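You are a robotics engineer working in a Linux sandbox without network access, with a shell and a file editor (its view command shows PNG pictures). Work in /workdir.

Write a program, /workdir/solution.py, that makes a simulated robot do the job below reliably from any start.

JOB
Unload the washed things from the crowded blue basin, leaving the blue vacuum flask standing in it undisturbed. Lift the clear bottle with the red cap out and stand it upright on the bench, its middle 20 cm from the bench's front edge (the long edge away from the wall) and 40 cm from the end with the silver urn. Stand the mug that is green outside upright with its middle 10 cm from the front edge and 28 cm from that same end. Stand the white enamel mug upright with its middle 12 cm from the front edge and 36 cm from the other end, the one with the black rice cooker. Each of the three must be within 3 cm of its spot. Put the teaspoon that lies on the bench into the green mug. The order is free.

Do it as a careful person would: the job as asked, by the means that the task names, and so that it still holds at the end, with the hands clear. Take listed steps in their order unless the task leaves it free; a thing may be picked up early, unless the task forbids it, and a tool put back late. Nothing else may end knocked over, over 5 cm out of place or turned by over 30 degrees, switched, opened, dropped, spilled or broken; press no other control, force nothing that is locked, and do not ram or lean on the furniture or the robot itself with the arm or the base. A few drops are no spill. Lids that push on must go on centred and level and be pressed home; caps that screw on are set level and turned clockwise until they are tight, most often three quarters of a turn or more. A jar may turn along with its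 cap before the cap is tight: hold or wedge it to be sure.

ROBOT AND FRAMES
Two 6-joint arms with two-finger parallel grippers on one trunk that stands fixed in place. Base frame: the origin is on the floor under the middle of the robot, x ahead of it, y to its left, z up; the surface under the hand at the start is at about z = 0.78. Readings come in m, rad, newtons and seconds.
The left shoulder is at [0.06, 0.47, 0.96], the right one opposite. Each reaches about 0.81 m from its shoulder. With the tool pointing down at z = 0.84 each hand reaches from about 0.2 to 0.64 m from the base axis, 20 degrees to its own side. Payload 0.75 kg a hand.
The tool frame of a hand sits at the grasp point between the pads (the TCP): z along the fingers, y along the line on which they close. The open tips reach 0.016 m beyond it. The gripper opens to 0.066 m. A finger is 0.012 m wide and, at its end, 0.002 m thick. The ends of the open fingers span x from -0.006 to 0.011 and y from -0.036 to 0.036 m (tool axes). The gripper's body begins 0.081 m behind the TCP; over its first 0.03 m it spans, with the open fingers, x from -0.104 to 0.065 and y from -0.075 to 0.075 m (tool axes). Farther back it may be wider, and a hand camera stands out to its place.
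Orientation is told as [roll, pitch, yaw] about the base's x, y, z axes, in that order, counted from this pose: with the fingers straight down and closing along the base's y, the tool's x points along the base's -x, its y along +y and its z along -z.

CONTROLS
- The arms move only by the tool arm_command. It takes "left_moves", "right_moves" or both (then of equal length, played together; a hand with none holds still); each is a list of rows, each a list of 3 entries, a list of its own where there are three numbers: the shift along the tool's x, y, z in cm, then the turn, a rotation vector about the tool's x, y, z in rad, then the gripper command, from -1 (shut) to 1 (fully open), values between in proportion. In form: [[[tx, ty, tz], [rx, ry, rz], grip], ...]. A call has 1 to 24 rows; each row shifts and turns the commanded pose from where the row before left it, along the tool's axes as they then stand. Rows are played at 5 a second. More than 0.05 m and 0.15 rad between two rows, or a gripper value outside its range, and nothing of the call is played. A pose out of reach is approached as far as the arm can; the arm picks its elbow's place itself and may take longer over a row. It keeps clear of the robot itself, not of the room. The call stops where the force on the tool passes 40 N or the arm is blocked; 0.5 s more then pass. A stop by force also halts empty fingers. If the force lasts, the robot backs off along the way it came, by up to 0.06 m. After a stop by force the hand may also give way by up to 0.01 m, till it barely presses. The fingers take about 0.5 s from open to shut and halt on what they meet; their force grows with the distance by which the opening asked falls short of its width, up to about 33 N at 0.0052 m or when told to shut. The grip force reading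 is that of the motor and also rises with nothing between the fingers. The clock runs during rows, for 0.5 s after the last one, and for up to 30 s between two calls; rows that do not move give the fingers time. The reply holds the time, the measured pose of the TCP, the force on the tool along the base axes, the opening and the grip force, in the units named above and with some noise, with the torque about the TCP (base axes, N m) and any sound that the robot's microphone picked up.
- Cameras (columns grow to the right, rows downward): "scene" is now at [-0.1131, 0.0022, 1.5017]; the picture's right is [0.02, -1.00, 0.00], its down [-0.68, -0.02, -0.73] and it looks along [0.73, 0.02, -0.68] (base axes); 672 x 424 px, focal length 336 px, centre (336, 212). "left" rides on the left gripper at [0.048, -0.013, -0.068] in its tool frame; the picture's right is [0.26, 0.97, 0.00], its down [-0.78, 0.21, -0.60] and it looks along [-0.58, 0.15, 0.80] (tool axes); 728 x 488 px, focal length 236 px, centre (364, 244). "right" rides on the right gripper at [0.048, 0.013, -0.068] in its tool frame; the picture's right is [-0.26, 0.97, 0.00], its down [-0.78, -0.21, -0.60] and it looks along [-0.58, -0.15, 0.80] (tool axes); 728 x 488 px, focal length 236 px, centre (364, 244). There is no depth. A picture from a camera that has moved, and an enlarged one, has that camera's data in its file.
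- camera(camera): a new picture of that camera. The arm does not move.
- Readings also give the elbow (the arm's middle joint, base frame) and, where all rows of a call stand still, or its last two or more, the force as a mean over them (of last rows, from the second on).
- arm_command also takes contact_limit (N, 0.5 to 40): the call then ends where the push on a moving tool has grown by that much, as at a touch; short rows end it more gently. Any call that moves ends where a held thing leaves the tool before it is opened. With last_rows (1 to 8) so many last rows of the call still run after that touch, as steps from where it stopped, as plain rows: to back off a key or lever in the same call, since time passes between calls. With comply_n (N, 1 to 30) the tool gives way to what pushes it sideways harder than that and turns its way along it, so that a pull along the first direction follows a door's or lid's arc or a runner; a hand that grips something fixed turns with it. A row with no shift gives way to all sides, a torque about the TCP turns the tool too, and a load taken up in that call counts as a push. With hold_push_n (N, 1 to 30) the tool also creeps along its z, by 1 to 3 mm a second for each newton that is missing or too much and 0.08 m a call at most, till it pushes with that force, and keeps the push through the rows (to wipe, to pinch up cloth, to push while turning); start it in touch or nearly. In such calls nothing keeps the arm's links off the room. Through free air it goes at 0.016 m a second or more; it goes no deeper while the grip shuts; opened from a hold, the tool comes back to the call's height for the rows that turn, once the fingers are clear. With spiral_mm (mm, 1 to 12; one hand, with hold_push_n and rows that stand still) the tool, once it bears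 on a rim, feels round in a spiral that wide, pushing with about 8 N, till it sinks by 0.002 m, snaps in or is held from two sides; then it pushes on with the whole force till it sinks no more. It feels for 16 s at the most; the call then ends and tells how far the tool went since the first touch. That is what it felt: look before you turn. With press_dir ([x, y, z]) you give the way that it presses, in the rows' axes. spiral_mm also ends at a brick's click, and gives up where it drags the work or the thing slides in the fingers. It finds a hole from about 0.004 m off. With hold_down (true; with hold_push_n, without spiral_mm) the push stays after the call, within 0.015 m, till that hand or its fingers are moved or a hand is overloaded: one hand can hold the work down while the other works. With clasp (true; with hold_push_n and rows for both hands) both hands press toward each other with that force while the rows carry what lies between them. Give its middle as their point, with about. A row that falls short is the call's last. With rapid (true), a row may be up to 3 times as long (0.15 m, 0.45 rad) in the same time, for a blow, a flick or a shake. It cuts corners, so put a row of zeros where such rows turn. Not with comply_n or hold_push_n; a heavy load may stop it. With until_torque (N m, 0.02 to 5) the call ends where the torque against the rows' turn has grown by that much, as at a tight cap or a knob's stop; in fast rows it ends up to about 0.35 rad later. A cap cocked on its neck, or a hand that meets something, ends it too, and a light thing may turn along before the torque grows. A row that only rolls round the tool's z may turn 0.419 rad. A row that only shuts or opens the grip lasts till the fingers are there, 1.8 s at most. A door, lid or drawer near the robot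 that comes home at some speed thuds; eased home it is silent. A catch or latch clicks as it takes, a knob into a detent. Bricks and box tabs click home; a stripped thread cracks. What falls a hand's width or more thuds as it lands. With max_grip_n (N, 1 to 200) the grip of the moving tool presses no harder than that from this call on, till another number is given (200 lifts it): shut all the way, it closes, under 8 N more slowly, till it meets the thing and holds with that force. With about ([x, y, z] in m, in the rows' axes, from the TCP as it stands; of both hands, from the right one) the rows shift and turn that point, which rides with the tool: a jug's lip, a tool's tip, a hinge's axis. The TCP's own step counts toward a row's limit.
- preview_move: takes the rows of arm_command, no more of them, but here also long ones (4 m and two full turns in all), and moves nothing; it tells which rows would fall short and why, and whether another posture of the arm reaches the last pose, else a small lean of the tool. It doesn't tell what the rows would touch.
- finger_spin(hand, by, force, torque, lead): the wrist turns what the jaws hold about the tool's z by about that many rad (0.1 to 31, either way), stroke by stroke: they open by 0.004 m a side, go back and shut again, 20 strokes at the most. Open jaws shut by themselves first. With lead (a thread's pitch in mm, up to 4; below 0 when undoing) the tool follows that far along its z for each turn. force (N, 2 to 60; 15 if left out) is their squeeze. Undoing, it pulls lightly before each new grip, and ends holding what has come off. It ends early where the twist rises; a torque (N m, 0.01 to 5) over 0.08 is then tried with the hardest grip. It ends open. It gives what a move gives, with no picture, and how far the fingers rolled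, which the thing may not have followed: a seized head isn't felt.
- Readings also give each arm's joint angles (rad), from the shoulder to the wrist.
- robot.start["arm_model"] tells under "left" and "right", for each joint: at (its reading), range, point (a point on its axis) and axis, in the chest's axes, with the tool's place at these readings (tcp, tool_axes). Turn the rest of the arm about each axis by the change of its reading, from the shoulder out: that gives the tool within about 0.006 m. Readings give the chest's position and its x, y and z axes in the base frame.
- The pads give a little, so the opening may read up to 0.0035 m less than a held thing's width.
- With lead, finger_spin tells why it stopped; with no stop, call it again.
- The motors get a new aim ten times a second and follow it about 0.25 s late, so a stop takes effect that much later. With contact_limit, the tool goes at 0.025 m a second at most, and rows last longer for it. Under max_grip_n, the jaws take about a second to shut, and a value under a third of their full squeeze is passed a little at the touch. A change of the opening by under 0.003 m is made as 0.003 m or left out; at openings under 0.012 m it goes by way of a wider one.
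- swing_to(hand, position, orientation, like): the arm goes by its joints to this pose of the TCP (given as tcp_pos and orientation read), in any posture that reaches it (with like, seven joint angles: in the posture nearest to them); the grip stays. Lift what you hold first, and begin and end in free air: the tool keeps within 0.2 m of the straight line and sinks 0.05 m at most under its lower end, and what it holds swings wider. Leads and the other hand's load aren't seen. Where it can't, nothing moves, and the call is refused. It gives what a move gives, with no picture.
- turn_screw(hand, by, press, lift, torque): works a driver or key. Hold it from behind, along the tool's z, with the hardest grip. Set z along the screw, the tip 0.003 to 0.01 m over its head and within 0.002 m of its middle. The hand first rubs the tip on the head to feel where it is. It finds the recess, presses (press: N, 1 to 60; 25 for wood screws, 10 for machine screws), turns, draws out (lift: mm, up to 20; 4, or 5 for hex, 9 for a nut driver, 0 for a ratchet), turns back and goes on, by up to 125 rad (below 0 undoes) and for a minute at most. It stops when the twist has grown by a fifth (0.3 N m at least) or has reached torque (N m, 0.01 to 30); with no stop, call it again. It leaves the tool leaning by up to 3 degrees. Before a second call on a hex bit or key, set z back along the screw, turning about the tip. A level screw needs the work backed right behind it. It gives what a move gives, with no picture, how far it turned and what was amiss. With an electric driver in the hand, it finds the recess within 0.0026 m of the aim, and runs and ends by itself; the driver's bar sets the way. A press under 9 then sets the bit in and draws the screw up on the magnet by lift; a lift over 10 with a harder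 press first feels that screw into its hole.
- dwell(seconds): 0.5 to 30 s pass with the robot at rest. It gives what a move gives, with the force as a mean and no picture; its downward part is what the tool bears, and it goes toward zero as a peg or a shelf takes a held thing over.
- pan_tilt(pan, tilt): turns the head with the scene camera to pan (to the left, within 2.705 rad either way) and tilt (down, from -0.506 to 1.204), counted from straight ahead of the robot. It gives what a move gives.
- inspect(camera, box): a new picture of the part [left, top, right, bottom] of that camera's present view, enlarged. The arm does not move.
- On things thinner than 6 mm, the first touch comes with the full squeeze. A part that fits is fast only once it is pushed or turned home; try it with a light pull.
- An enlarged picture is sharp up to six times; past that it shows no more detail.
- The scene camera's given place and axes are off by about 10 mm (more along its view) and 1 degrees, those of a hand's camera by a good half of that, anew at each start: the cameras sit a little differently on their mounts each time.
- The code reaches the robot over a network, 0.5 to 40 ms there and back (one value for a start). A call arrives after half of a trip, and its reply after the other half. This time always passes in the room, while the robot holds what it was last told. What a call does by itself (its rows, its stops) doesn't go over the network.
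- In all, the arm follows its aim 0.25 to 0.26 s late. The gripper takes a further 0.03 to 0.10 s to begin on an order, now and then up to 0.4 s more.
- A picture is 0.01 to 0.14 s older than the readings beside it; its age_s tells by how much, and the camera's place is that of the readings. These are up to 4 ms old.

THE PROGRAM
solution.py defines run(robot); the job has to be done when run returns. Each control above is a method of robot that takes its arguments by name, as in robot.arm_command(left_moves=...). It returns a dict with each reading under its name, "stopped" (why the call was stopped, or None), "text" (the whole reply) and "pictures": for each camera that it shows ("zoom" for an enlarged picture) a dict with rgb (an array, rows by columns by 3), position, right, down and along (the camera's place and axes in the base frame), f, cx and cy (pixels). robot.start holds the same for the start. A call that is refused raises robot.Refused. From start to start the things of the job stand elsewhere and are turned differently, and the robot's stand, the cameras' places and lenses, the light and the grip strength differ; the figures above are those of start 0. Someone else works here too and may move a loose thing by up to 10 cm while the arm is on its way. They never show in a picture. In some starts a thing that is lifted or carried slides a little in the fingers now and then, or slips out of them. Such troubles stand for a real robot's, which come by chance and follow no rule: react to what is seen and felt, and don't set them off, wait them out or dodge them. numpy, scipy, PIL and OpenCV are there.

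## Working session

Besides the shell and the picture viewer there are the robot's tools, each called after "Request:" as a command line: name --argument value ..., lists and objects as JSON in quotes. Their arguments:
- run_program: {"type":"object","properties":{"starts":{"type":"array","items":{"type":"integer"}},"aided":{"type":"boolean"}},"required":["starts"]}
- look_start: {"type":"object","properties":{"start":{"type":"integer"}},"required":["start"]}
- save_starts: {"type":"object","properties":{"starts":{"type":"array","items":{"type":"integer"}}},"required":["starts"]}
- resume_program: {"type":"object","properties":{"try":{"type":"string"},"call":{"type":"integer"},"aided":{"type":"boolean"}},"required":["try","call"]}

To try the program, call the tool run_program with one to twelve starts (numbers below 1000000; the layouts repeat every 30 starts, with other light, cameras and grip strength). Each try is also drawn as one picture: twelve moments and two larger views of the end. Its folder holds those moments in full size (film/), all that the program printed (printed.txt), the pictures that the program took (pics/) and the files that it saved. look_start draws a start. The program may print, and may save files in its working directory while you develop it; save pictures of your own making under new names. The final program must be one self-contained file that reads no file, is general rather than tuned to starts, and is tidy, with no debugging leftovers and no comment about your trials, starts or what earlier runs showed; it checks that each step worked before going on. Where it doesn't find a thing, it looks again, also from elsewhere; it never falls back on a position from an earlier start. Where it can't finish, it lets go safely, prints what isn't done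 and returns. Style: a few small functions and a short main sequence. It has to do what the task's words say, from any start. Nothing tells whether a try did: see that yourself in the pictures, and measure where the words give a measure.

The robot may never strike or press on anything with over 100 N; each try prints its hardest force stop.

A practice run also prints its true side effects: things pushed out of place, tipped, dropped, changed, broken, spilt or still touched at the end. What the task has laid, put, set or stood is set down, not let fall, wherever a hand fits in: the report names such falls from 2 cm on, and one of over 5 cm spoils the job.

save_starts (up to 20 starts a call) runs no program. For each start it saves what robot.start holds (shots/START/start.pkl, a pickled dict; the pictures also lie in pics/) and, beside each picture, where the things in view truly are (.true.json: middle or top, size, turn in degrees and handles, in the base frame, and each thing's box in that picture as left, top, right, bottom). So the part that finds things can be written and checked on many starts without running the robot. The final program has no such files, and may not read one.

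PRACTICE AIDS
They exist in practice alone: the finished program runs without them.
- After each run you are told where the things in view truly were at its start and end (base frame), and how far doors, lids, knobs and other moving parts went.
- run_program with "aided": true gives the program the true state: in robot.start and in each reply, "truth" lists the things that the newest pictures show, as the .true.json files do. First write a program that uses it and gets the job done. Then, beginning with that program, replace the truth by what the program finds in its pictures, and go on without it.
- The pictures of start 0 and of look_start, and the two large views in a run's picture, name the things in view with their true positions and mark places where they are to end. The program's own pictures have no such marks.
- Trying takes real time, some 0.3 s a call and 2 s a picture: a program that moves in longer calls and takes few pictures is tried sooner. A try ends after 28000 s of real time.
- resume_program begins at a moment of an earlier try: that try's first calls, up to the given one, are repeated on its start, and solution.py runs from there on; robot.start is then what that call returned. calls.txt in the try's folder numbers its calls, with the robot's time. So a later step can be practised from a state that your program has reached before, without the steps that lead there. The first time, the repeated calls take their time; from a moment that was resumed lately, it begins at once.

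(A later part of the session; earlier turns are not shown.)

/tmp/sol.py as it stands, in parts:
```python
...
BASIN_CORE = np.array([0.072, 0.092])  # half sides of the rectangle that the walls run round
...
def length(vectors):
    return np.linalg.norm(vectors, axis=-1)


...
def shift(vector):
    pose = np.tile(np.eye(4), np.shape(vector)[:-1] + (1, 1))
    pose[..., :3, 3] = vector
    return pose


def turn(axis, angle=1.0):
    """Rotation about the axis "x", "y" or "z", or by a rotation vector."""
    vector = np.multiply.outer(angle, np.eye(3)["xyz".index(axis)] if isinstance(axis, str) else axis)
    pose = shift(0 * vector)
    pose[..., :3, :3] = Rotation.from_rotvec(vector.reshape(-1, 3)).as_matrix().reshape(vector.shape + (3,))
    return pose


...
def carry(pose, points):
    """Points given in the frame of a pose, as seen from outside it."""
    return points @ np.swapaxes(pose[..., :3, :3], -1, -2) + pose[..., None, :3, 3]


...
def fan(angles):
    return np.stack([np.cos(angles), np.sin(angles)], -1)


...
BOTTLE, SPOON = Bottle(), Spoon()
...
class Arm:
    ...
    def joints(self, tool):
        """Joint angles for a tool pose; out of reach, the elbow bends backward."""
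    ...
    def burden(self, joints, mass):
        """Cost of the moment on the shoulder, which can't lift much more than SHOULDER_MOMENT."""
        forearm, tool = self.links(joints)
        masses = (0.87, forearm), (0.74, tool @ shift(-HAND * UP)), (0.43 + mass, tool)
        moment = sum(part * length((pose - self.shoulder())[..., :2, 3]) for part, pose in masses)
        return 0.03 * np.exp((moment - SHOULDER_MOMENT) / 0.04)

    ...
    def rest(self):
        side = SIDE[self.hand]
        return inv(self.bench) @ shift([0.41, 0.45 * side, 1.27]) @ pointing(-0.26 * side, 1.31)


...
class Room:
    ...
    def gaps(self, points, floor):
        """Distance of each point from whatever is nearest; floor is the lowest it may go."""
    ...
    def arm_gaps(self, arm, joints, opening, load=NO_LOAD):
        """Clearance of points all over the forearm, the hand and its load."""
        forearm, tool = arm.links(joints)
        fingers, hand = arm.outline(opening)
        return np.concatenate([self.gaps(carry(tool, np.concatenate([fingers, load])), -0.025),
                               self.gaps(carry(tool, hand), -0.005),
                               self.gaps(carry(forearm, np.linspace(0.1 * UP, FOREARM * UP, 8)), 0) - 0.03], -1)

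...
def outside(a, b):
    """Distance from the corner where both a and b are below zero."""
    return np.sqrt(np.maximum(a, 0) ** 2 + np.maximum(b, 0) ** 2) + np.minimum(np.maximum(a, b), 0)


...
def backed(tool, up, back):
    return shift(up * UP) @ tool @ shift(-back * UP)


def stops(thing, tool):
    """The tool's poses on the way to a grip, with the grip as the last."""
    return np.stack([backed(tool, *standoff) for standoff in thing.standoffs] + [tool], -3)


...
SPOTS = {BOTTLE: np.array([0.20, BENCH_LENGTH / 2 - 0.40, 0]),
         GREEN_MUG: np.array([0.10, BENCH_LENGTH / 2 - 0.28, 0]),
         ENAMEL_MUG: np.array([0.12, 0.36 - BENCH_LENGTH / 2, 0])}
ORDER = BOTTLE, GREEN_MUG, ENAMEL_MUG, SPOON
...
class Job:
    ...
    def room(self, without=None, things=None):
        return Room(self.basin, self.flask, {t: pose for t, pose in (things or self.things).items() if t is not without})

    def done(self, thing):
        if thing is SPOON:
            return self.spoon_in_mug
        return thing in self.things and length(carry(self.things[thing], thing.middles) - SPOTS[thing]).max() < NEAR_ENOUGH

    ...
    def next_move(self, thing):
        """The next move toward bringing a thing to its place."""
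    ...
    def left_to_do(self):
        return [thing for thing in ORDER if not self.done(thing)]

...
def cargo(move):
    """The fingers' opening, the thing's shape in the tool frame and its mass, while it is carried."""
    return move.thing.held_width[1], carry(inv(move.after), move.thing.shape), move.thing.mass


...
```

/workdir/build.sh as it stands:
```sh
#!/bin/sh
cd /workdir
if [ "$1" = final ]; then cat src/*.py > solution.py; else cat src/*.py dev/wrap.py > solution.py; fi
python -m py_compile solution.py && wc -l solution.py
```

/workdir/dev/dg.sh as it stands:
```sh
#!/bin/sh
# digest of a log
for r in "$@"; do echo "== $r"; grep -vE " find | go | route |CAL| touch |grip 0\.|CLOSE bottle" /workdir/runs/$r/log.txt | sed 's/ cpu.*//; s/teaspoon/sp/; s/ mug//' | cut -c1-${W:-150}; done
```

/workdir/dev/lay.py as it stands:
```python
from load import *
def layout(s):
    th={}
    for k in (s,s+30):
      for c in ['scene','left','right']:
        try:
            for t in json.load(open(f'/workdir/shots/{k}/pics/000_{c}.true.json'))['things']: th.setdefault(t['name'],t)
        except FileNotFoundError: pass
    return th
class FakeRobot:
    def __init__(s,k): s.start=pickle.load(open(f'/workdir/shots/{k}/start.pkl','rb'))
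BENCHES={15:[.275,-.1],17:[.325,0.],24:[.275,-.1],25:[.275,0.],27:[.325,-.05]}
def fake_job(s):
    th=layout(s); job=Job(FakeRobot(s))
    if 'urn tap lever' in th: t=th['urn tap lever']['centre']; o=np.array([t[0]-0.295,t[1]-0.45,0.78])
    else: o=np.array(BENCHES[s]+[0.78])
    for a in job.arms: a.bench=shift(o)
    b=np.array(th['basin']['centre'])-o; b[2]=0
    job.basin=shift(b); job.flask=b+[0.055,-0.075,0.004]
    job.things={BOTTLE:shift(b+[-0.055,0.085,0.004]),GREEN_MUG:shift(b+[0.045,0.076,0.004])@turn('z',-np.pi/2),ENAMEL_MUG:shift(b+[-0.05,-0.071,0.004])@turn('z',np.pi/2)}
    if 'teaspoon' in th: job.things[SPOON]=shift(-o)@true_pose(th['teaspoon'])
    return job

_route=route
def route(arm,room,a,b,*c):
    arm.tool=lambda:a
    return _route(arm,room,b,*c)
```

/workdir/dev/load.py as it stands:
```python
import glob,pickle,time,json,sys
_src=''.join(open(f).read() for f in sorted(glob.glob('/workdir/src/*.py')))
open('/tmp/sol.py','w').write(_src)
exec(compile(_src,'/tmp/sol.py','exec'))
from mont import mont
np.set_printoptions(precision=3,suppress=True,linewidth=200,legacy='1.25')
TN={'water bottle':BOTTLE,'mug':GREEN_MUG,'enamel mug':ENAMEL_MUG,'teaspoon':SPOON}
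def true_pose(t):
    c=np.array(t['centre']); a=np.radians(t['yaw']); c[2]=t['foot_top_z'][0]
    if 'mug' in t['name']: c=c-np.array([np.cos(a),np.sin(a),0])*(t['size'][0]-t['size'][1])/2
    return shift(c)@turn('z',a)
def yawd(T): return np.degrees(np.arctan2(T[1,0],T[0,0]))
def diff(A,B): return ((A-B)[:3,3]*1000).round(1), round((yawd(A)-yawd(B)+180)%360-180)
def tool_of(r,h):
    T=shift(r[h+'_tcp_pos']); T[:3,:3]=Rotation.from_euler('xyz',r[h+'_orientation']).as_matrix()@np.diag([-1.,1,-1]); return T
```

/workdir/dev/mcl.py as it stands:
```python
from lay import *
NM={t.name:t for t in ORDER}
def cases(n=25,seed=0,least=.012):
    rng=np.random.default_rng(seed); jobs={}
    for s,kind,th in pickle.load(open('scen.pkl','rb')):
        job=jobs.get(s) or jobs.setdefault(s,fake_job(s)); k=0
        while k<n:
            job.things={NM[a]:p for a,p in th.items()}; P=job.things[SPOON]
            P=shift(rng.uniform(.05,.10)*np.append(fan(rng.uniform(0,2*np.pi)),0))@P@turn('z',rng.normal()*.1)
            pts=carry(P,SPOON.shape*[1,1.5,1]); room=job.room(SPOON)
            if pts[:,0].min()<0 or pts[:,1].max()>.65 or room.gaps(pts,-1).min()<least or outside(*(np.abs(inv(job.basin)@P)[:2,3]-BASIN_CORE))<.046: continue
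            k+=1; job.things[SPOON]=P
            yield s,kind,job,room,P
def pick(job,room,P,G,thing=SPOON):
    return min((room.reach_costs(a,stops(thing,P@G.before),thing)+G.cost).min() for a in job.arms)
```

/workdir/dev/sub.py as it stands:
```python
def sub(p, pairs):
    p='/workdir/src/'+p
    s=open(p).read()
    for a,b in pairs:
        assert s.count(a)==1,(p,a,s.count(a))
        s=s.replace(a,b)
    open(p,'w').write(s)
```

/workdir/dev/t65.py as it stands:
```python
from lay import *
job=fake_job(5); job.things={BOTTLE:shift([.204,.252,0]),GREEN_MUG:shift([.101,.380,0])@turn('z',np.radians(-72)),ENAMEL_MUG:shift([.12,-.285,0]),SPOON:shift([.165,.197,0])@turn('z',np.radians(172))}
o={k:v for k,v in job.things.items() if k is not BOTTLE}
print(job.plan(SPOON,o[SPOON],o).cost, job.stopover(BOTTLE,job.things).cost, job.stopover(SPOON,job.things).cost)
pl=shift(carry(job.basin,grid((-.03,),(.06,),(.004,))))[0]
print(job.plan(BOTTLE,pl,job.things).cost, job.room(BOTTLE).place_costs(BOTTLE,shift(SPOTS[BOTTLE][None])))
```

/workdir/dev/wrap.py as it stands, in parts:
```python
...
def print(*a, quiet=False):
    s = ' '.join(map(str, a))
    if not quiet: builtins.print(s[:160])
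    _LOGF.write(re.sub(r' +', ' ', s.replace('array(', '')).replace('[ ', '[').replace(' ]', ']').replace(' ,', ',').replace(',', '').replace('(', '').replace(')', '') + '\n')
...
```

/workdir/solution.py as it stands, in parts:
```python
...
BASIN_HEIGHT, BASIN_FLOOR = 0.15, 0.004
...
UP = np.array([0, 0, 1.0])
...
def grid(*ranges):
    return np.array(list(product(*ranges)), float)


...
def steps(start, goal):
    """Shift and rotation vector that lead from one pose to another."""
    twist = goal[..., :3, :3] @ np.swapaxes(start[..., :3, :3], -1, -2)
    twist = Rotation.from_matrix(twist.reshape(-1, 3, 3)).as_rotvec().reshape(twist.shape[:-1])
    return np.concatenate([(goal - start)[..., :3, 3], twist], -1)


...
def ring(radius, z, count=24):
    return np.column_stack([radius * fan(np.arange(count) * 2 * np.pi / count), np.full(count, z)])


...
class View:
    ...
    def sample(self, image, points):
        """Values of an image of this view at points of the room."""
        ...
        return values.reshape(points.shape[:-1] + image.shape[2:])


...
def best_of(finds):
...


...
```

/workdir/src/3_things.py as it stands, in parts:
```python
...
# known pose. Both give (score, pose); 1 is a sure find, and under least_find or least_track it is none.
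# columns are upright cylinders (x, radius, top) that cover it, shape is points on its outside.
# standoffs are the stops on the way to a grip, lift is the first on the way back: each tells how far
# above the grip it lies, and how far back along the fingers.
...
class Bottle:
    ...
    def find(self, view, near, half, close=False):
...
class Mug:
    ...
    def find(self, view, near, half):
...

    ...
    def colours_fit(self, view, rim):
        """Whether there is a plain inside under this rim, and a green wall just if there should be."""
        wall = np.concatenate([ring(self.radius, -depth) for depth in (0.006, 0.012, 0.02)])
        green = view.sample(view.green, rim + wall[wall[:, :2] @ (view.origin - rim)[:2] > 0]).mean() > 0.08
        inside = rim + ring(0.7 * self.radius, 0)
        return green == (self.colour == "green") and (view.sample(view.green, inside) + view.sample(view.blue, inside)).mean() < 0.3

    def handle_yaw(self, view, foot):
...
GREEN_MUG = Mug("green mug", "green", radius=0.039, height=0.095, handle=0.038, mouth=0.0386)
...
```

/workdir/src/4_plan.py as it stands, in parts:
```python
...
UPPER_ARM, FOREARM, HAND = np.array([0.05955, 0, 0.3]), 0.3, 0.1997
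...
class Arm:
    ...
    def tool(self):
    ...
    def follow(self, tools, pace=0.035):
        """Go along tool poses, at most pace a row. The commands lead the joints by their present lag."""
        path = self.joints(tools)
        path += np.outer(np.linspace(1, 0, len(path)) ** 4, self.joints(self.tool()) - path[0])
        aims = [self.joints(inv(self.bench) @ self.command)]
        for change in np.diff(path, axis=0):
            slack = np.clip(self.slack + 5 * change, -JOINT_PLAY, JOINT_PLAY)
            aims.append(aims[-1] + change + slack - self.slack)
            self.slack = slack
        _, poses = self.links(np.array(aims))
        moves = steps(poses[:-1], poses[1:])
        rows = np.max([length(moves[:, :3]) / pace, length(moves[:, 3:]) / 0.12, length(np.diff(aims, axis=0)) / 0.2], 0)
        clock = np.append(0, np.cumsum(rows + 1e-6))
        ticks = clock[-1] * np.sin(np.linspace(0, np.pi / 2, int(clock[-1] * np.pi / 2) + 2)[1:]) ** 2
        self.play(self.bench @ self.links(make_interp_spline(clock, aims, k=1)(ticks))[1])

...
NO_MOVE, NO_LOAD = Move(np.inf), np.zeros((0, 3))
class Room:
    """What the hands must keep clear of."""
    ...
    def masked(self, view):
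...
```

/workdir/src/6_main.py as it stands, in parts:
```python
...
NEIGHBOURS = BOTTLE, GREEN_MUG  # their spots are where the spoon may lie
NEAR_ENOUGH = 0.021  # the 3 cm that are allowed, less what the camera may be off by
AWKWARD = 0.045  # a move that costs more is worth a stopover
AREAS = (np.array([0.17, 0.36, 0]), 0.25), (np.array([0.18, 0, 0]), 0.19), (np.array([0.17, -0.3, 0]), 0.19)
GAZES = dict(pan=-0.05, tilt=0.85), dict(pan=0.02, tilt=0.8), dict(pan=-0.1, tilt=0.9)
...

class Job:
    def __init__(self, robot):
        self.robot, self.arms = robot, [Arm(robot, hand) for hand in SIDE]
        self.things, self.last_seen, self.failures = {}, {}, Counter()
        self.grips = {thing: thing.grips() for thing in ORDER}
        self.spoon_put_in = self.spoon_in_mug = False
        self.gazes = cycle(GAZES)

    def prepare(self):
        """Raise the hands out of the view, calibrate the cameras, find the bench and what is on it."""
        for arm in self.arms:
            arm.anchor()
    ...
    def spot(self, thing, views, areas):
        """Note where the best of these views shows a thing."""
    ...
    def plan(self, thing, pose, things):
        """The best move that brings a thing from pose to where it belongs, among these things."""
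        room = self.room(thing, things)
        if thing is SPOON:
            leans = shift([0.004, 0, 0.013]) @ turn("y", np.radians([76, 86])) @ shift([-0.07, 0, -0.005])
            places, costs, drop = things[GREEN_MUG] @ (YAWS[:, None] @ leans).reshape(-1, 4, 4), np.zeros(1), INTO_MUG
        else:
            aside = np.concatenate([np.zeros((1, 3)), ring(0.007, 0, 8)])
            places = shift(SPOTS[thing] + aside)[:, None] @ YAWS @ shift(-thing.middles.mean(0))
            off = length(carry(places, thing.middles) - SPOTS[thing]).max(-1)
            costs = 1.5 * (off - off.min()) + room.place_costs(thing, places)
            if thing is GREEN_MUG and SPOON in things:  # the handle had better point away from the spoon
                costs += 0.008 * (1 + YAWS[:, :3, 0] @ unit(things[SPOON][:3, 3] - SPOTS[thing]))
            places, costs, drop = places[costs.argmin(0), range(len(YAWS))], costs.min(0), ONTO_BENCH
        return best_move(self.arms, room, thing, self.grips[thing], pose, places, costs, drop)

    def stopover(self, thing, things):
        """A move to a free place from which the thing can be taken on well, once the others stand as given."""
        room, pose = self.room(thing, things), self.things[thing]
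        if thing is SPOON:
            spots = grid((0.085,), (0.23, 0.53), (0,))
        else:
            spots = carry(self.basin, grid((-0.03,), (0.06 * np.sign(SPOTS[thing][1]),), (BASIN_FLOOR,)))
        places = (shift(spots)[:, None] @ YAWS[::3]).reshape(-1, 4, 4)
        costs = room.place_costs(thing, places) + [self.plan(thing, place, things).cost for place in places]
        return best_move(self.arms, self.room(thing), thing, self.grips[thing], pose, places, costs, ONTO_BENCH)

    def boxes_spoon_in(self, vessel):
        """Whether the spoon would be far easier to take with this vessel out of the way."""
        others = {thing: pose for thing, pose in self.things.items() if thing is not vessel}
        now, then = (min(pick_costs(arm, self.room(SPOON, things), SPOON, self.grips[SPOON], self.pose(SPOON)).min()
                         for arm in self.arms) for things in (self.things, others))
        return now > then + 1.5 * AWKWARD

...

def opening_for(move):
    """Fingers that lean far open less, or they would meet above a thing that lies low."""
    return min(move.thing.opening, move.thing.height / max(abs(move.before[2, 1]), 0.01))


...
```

```bash
cat /tmp/bash_jobs.1000/70e40ad48b55/stdout /tmp/bash_jobs.1000/70e40ad48b55/stderr; cd /workdir
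```

```text
Counter({'easy': 497, True: 36, False: 4})
Counter({'easy': 497, True: 37, False: 2})
FAIL 1 B[135 183] -16 tL7/6. there is no clear way for the left arm
FAIL 13 B[132 204] -12 tL14/6. there is no clear way for the left arm
FAIL 26 A[123 164] -179 b43 g23 no hand can take the teaspoon
FAIL 29 B[120 204] -7 tL28/15. there is no clear way for the left arm
FAIL 29 B[129 182] -15 tL7/4. there is no clear way for the left arm
FAIL 3 A[132 127] -166 b43 g20 no hand can take the teaspoon
 1 B[90 177] -7 tL0/8.
 1 B[92 295] -20 g60 tL0/25. g36 tL0/23.
 1 B[121 173] -8 b59 tL49/10. b48 tL0/25
 1 B[131 197] -7 b51 tL42/15. b48 tL0/25
 1 B[160 194] -9 b51 tL42/16. b48 tL0/25
 7 A[285 141] -179 tL49/5. b43 g25 tL0/23.
 7 C[102 444] -2 tL28/8. tL0/25
 12 A[123 164] -179 tL49/3. b43 g26 tL0/23.
 13 B[81 308] -18 g59 tL0/26 g19 tL0/23.
 13 B[89 308] -14 g59 tL0/26 g19 tL0/23.
 13 B[94 292] -16 tL14/9. tL0/23.
 14 B[76 171] 7 tL0/8.
 14 B[78 205] 1 tL0/10.
 14 B[92 192] -2 tL0/8.
 14 B[103 187] 0 tL35/12. tL0/23.
 14 B[107 185] -13 tL0/8.
 14 B[108 190] -16 tL0/8.
 19 B[76 299] -16 g59 tL0/26 g23 tL0/25
 19 B[144 161] -14 tL7/11.
 20 B[66 136] -142 tL42/15. tL0/19.
 20 B[147 270] -134 tL21/11. tL0/18.
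 22 A[147 191] -171 tL49/3. b43 g31 tL0/25
 22 A[150 195] -172 tL42/7. b43 g31 tL0/25
 25 B[75 207] -2 tL0/8.
 25 B[75 208] 9 g84 tL35/17. g34 tL0/25
 25 B[76 187] -5 tL0/8.
 25 B[85 194] 12 tL42/14. tL0/26
 25 B[116 194] 0 tL28/7. tL0/25
 25 B[122 198] -10 tL7/10.
 25 B[125 304] 1 g84 tL14/22. g34 tL0/25
 27 B[99 154] 38 tL28/11. tL0/26
 28 B[76 304] -13 tL0/12.
 28 B[104 193] -1 tL0/8.
 28 B[104 295] 0 g60 tL0/18. g23 tL0/23.
 28 B[104 301] 3 g60 tL0/21. g23 tL0/23.
 28 B[112 199] -3 tL0/7.
 28 B[121 195] -1 b45 tL42/3. b45 tL0/25
 28 B[126 208] -15 tL0/8.
 28 B[137 198] -4 b45 tL49/9. b45 tL0/25
 28 B[169 198] -6 b45 tL42/7. b45 tL0/26
 29 B[73 182] -7 tL0/11.
 29 B[81 177] -7 tL0/8.
 29 B[90 311] -7 g66 tL0/26 g35 tL0/25
 29 B[93 191] -5 tL0/8.
 29 B[101 299] -16 g66 tL0/26 g35 tL0/25
 29 B[108 192] -5 tL28/14. tL0/25
 29 B[123 190] -9 tL28/10. tL0/25
 29 B[133 305] 0 g45 tL14/22. g41 tL0/23.
 29 B[141 179] -4 b63 tL42/9. b46 tL0/25
```

```bash
cd /workdir && ./build.sh && cd dev && cat > t_all.py <<'E'
from lay import *
for s in range(int(sys.argv[1]),30,2):
    job=fake_job(s); out=[]
    for i in range(7):
        if not job.left_to_do(): break
        try:
            m=job.next_move(job.left_to_do()[0]); arm,thing=m.arm,m.thing; g=job.things[thing]@m.before; room=job.room(thing)
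            gp=[room.arm_gaps(arm,arm.joints(stops(thing,X)),thing.opening).min()*1000 for X in (g,m.place@m.after)]
            off=length(carry(m.place,thing.middles)-SPOTS[thing]).max()*1000 if thing is not SPOON else 0
            out.append('%s%.0f/%.0f%s'%(thing.name[0],*gp,'o%.0f'%off if off>1 else ''))
            route(arm,job.room(),arm.rest(),stops(thing,g)[0],thing.opening)
            route(arm,room,backed(g,*thing.lift),backed(m.place@m.after,m.drop,0),*cargo(m))
        except Trouble as e: out.append('FAIL '+str(e)); break
        job.things[thing]=m.place
        if m.drop>.1: job.spoon_in_mug=True; del job.things[SPOON]
    print(s,*out,flush=True)
E
export OMP_NUM_THREADS=1 OPENBLAS_NUM_THREADS=1; (python t_all.py 0 > /tmp/a0.txt 2>&1 & python t_all.py 1 > /tmp/a1.txt 2>&1; wait); cat /tmp/a0.txt /tmp/a1.txt | sort -n
```

```text
1287 solution.py
0 b43/76 g39/61o10 e16/27o8 t18/18
1 b43/51 g35/53o10 e16/27o8 t16/22
2 t21/21 b43/51 g20/66o10 e18/33o8 t25/22
3 t20/20 b43/76 g20/58o10 e18/28o8 t25/22
4 t18/20 b43/50 g39/78o10 e21/44o8 t25/22
5 t24/25 b43/47 g28/75o10 e16/38o8 t25/22
6 t25/25 b43/66 g25/75o10 e16/24o8 t25/22
7 t14/18 b43/67 g25/75o10 e16/24o8 t23/21
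8 t26/26 b43/45o7 g25/75o10 e12/32o8 t25/22
9 t24/25 b43/45 g28/75o10 e7/64o8 t26/21
10 t16/23 b43/86 g25/75o10 e12/29o8 t25/22
11 t23/25 b43/63 g25/75o10 e19/47o8 t23/21
12 t18/23 b43/63 g26/79o10 e16/27o8 t25/22
13 b43/50o7 g25/55o10 e16/39o8 t14/19
14 b43/58 g26/41o10 e16/27o8 t22/24
15 b35/90 g13/51o10 e19/37o8 t25/22
16 t21/26 b43/46 g20/58o10 e13/40o8 t25/22
17 t22/26 b43/75 g25/75o10 e12/31o8 t25/22
18 t26/26 b43/65 g23/78o10 e16/24o8 t26/21
19 b43/79 g26/41o10 e21/22o8 t15/24
20 b43/73 g25/63o10 e16/24o8 t24/15
21 t25/25 b43/70 g25/75o10 e16/24o8 t25/22
22 t24/25 b43/44 g31/79o10 e12/31o8 t25/22
23 t26/26 b43/76 g25/75o10 e12/31o8 t26/21
24 t23/24 b43/46 g28/75o10 e16/29o8 t25/22
25 b43/50 g39/61o10 e21/44o8 t20/24
26 t18/20 b43/61 g23/78o10 e19/47o8 t25/22
27 b43/75 g20/62o10 e18/29o8 t14/19
28 b43/48o7 g26/37o10 e21/33o8 t20/24
29 b43/51 g41/61o10 e16/27o8 t20/22
```

Request:
resume_program --try "025_start65" --call 230 --aided true

```text
start 65: the program ran to its end; ended at 979 s after 246 calls; force stops 0; side effects: none; picture: runs/029_start65/film.png
truly, at the start (base frame, m): water bottle middle [0.415, 0.059, 0.889], turned 180.0 degrees; tea bench top [0.585, -0.05, 0.78], turned -90.0 degrees; mug middle [0.515, 0.031, 0.831], turned -90.0 degrees; enamel mug middle [0.42, -0.081, 0.824], turned 90.0 degrees; teaspoon middle [0.36, 0.214, 0.787], turned 180.0 degrees; vacuum flask middle [0.525, -0.101, 0.91], turned 180.0 degrees; flask cup middle [0.525, -0.101, 1.016], turned 180.0 degrees; basin middle [0.47, -0.026, 0.855], turned -90.0 degrees; urn tap lever middle [0.57, 0.4, 0.953], turned to 0.0 degrees (shut 0.0, open 60.0)
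truly, at the end (base frame, m): water bottle middle [0.481, 0.2, 0.885], turned -148.0 degrees; tea bench top [0.585, -0.05, 0.78], turned -90.0 degrees; mug middle [0.382, 0.312, 0.827], turned -72.0 degrees; enamel mug middle [0.403, -0.348, 0.82], turned -58.0 degrees; teaspoon middle [0.372, 0.31, 0.85], turned 71.0 degrees; vacuum flask middle [0.525, -0.101, 0.91], turned 180.0 degrees; urn lid middle [0.726, 0.4, 1.187], turned -90.0 degrees; urn tap lever middle [0.57, 0.4, 0.953], turned to 0.0 degrees (shut 0.0, open 60.0); rice cooker lid middle [0.698, -0.5, 0.995], turned -90.0 degrees
truly, parts that move: urn tap lever turns from 0 (shut) to 60 (open) degrees: 0 at the start, 0 to 0 on the way, 0 at the end; urn heat dial turns from 180 (shut) to 0 (open) degrees: 180 at the start, 180 to 180 on the way, 180 at the end; rice cooker heat dial turns from 210 (shut) to 0 (open) degrees: 210 at the start, 210 to 210 on the way, 210 at the end
the left hand does not see the bottle where it was
```

```bash
cd /workdir; rm -rf dev/src_029; cp -r src dev/src_029; W=150 dev/dg.sh 029_start65; grep "CLOSE bottle" runs/029_start65/log.txt; grep CAL runs/029_start65/log.txt | cut -c1-200
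```

```text
== 029_start65
#3 grip 0 0.0 [-4.8 -3.1 -6.7]
#8 grip 0 0.0 [-2.1 -2.4 4.0]
#100 MOVE bottle left cost 0.025 grip [-0. 0.001 0.204] z[0.28 -0.77 -0.57] y[0.94 0.34 0.] place [0.167 0.083 0.004] 0
#108 grip 0 0.03 [14.7 -4.1 0.1]
#123 steps ['217.8/2' '215.8/2' '213.4/2' '212.1/3' '210.1/2' '207.9/3' '207.1/2' '207.1/4' '207.1/4']
#123 PUT bottle
#133 MOVE sp left cost 0.183 grip [0.006 -0.005 0.014] z[0.24 0.65 -0.72] y[0. -0.74 -0.67] place [0.085 0.53 0.] 135
#137 v55 CLOSE sp 0.66 [0.165 0.2 0.] 178 true [0.162 0.198 0.] 173.0 0
#139 v56 CLOSE sp 0.73 [0.165 0.201 0.] 178 true [0.162 0.198 0.] 173.0 0
#143 steps ['21.1/10' '20.9/13' '21.1/14']
#147 grip 0 0.0016 [2.8 -0.2 -0.3]
#158 steps ['24.6/6' '22.7/7' '20.9/8' '20.4/10' '20.2/12']
#161 PUT sp
#169 MOVE bottle left cost 0.019 grip [-0. 0.001 0.204] z[0.28 -0.77 -0.57] y[0.94 0.34 0.] place [0.2 0.25 0.] 0
the left hand does not see the bottle where it was
#179 MOVE bottle left cost 0.022 grip [-0.001 0.001 0.204] z[0.71 -0.41 -0.57] y[0.5 0.87 0.] place [0.2 0.25 0.] 30
#187 grip 0 0.03 [-7.1 9.9 1.4]
#203 steps ['215.2/2' '213.6/2' '211.8/2' '210.0/2' '207.8/2' '205.5/2' '203.7/2' '203.0/2' '202.9/5' '202.7/4']
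#203 PUT bottle
#211 MOVE sp left cost 0.027 grip [-0.041 0. 0.017] z[0. 0. -1.] y[0. 1. 0.] place [0.098 0.363 0.08] 74
#215 v71 CLOSE sp 1.17 [0.091 0.529 0.] 123 true [0.095 0.532 0.] 121.0 0
#218 v72 CLOSE sp 0.91 [0.09 0.529 0.] 125 true [0.095 0.532 0.] 121.0 0
#226 steps ['22.4/7' '20.2/7' '18.5/8' '16.2/8' '16.1/12' '16.0/19']
#230 grip 0 0.0082 [6.5 -1.0 -0.7]
#235 PUT sp
#243 stands_in False
#245 stands_in True
#246 END
#102 v48 CLOSE bottle 0.84 [0.207 0.248 -0.001] 0 true [0.204 0.252 0.] -179.0 0
#104 v49 CLOSE bottle 0.62 [0.207 0.248 0.] 0 true [0.204 0.252 0.] -179.0 0
#106 v50 CLOSE bottle 0.87 [0.206 0.251 0.] 0 true [0.204 0.252 0.] -179.0 0
#172 v60 CLOSE bottle 0.77 [0.169 0.074 0.004] 0 true [0.163 0.078 0.004] -178.0 0
#174 v61 CLOSE bottle 0.69 [0.172 0.068 0.005] 0 true [0.163 0.078 0.004] -178.0 0
#182 v65 CLOSE bottle 0.89 [0.169 0.076 0.004] 0 true [0.163 0.078 0.004] -178.0 0
#184 v66 CLOSE bottle 0.82 [0.17 0.076 0.004] 0 true [0.163 0.078 0.004] -178.0 0
#186 v67 CLOSE bottle 0.9 [0.168 0.077 0.005] 0 true [0.163 0.078 0.004] -178.0 0
#100 CAL n 20 res 0.39 max 2.1 [2.1 -0.2 0.2 -2.1 2.3 -2.5 -0.1 0.8 -0.1 -0.7 -0.2 -0.1 3.8 -1.2 1.2 0.5 -0.5 0.] [-0.006 0.003 -0.]
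```

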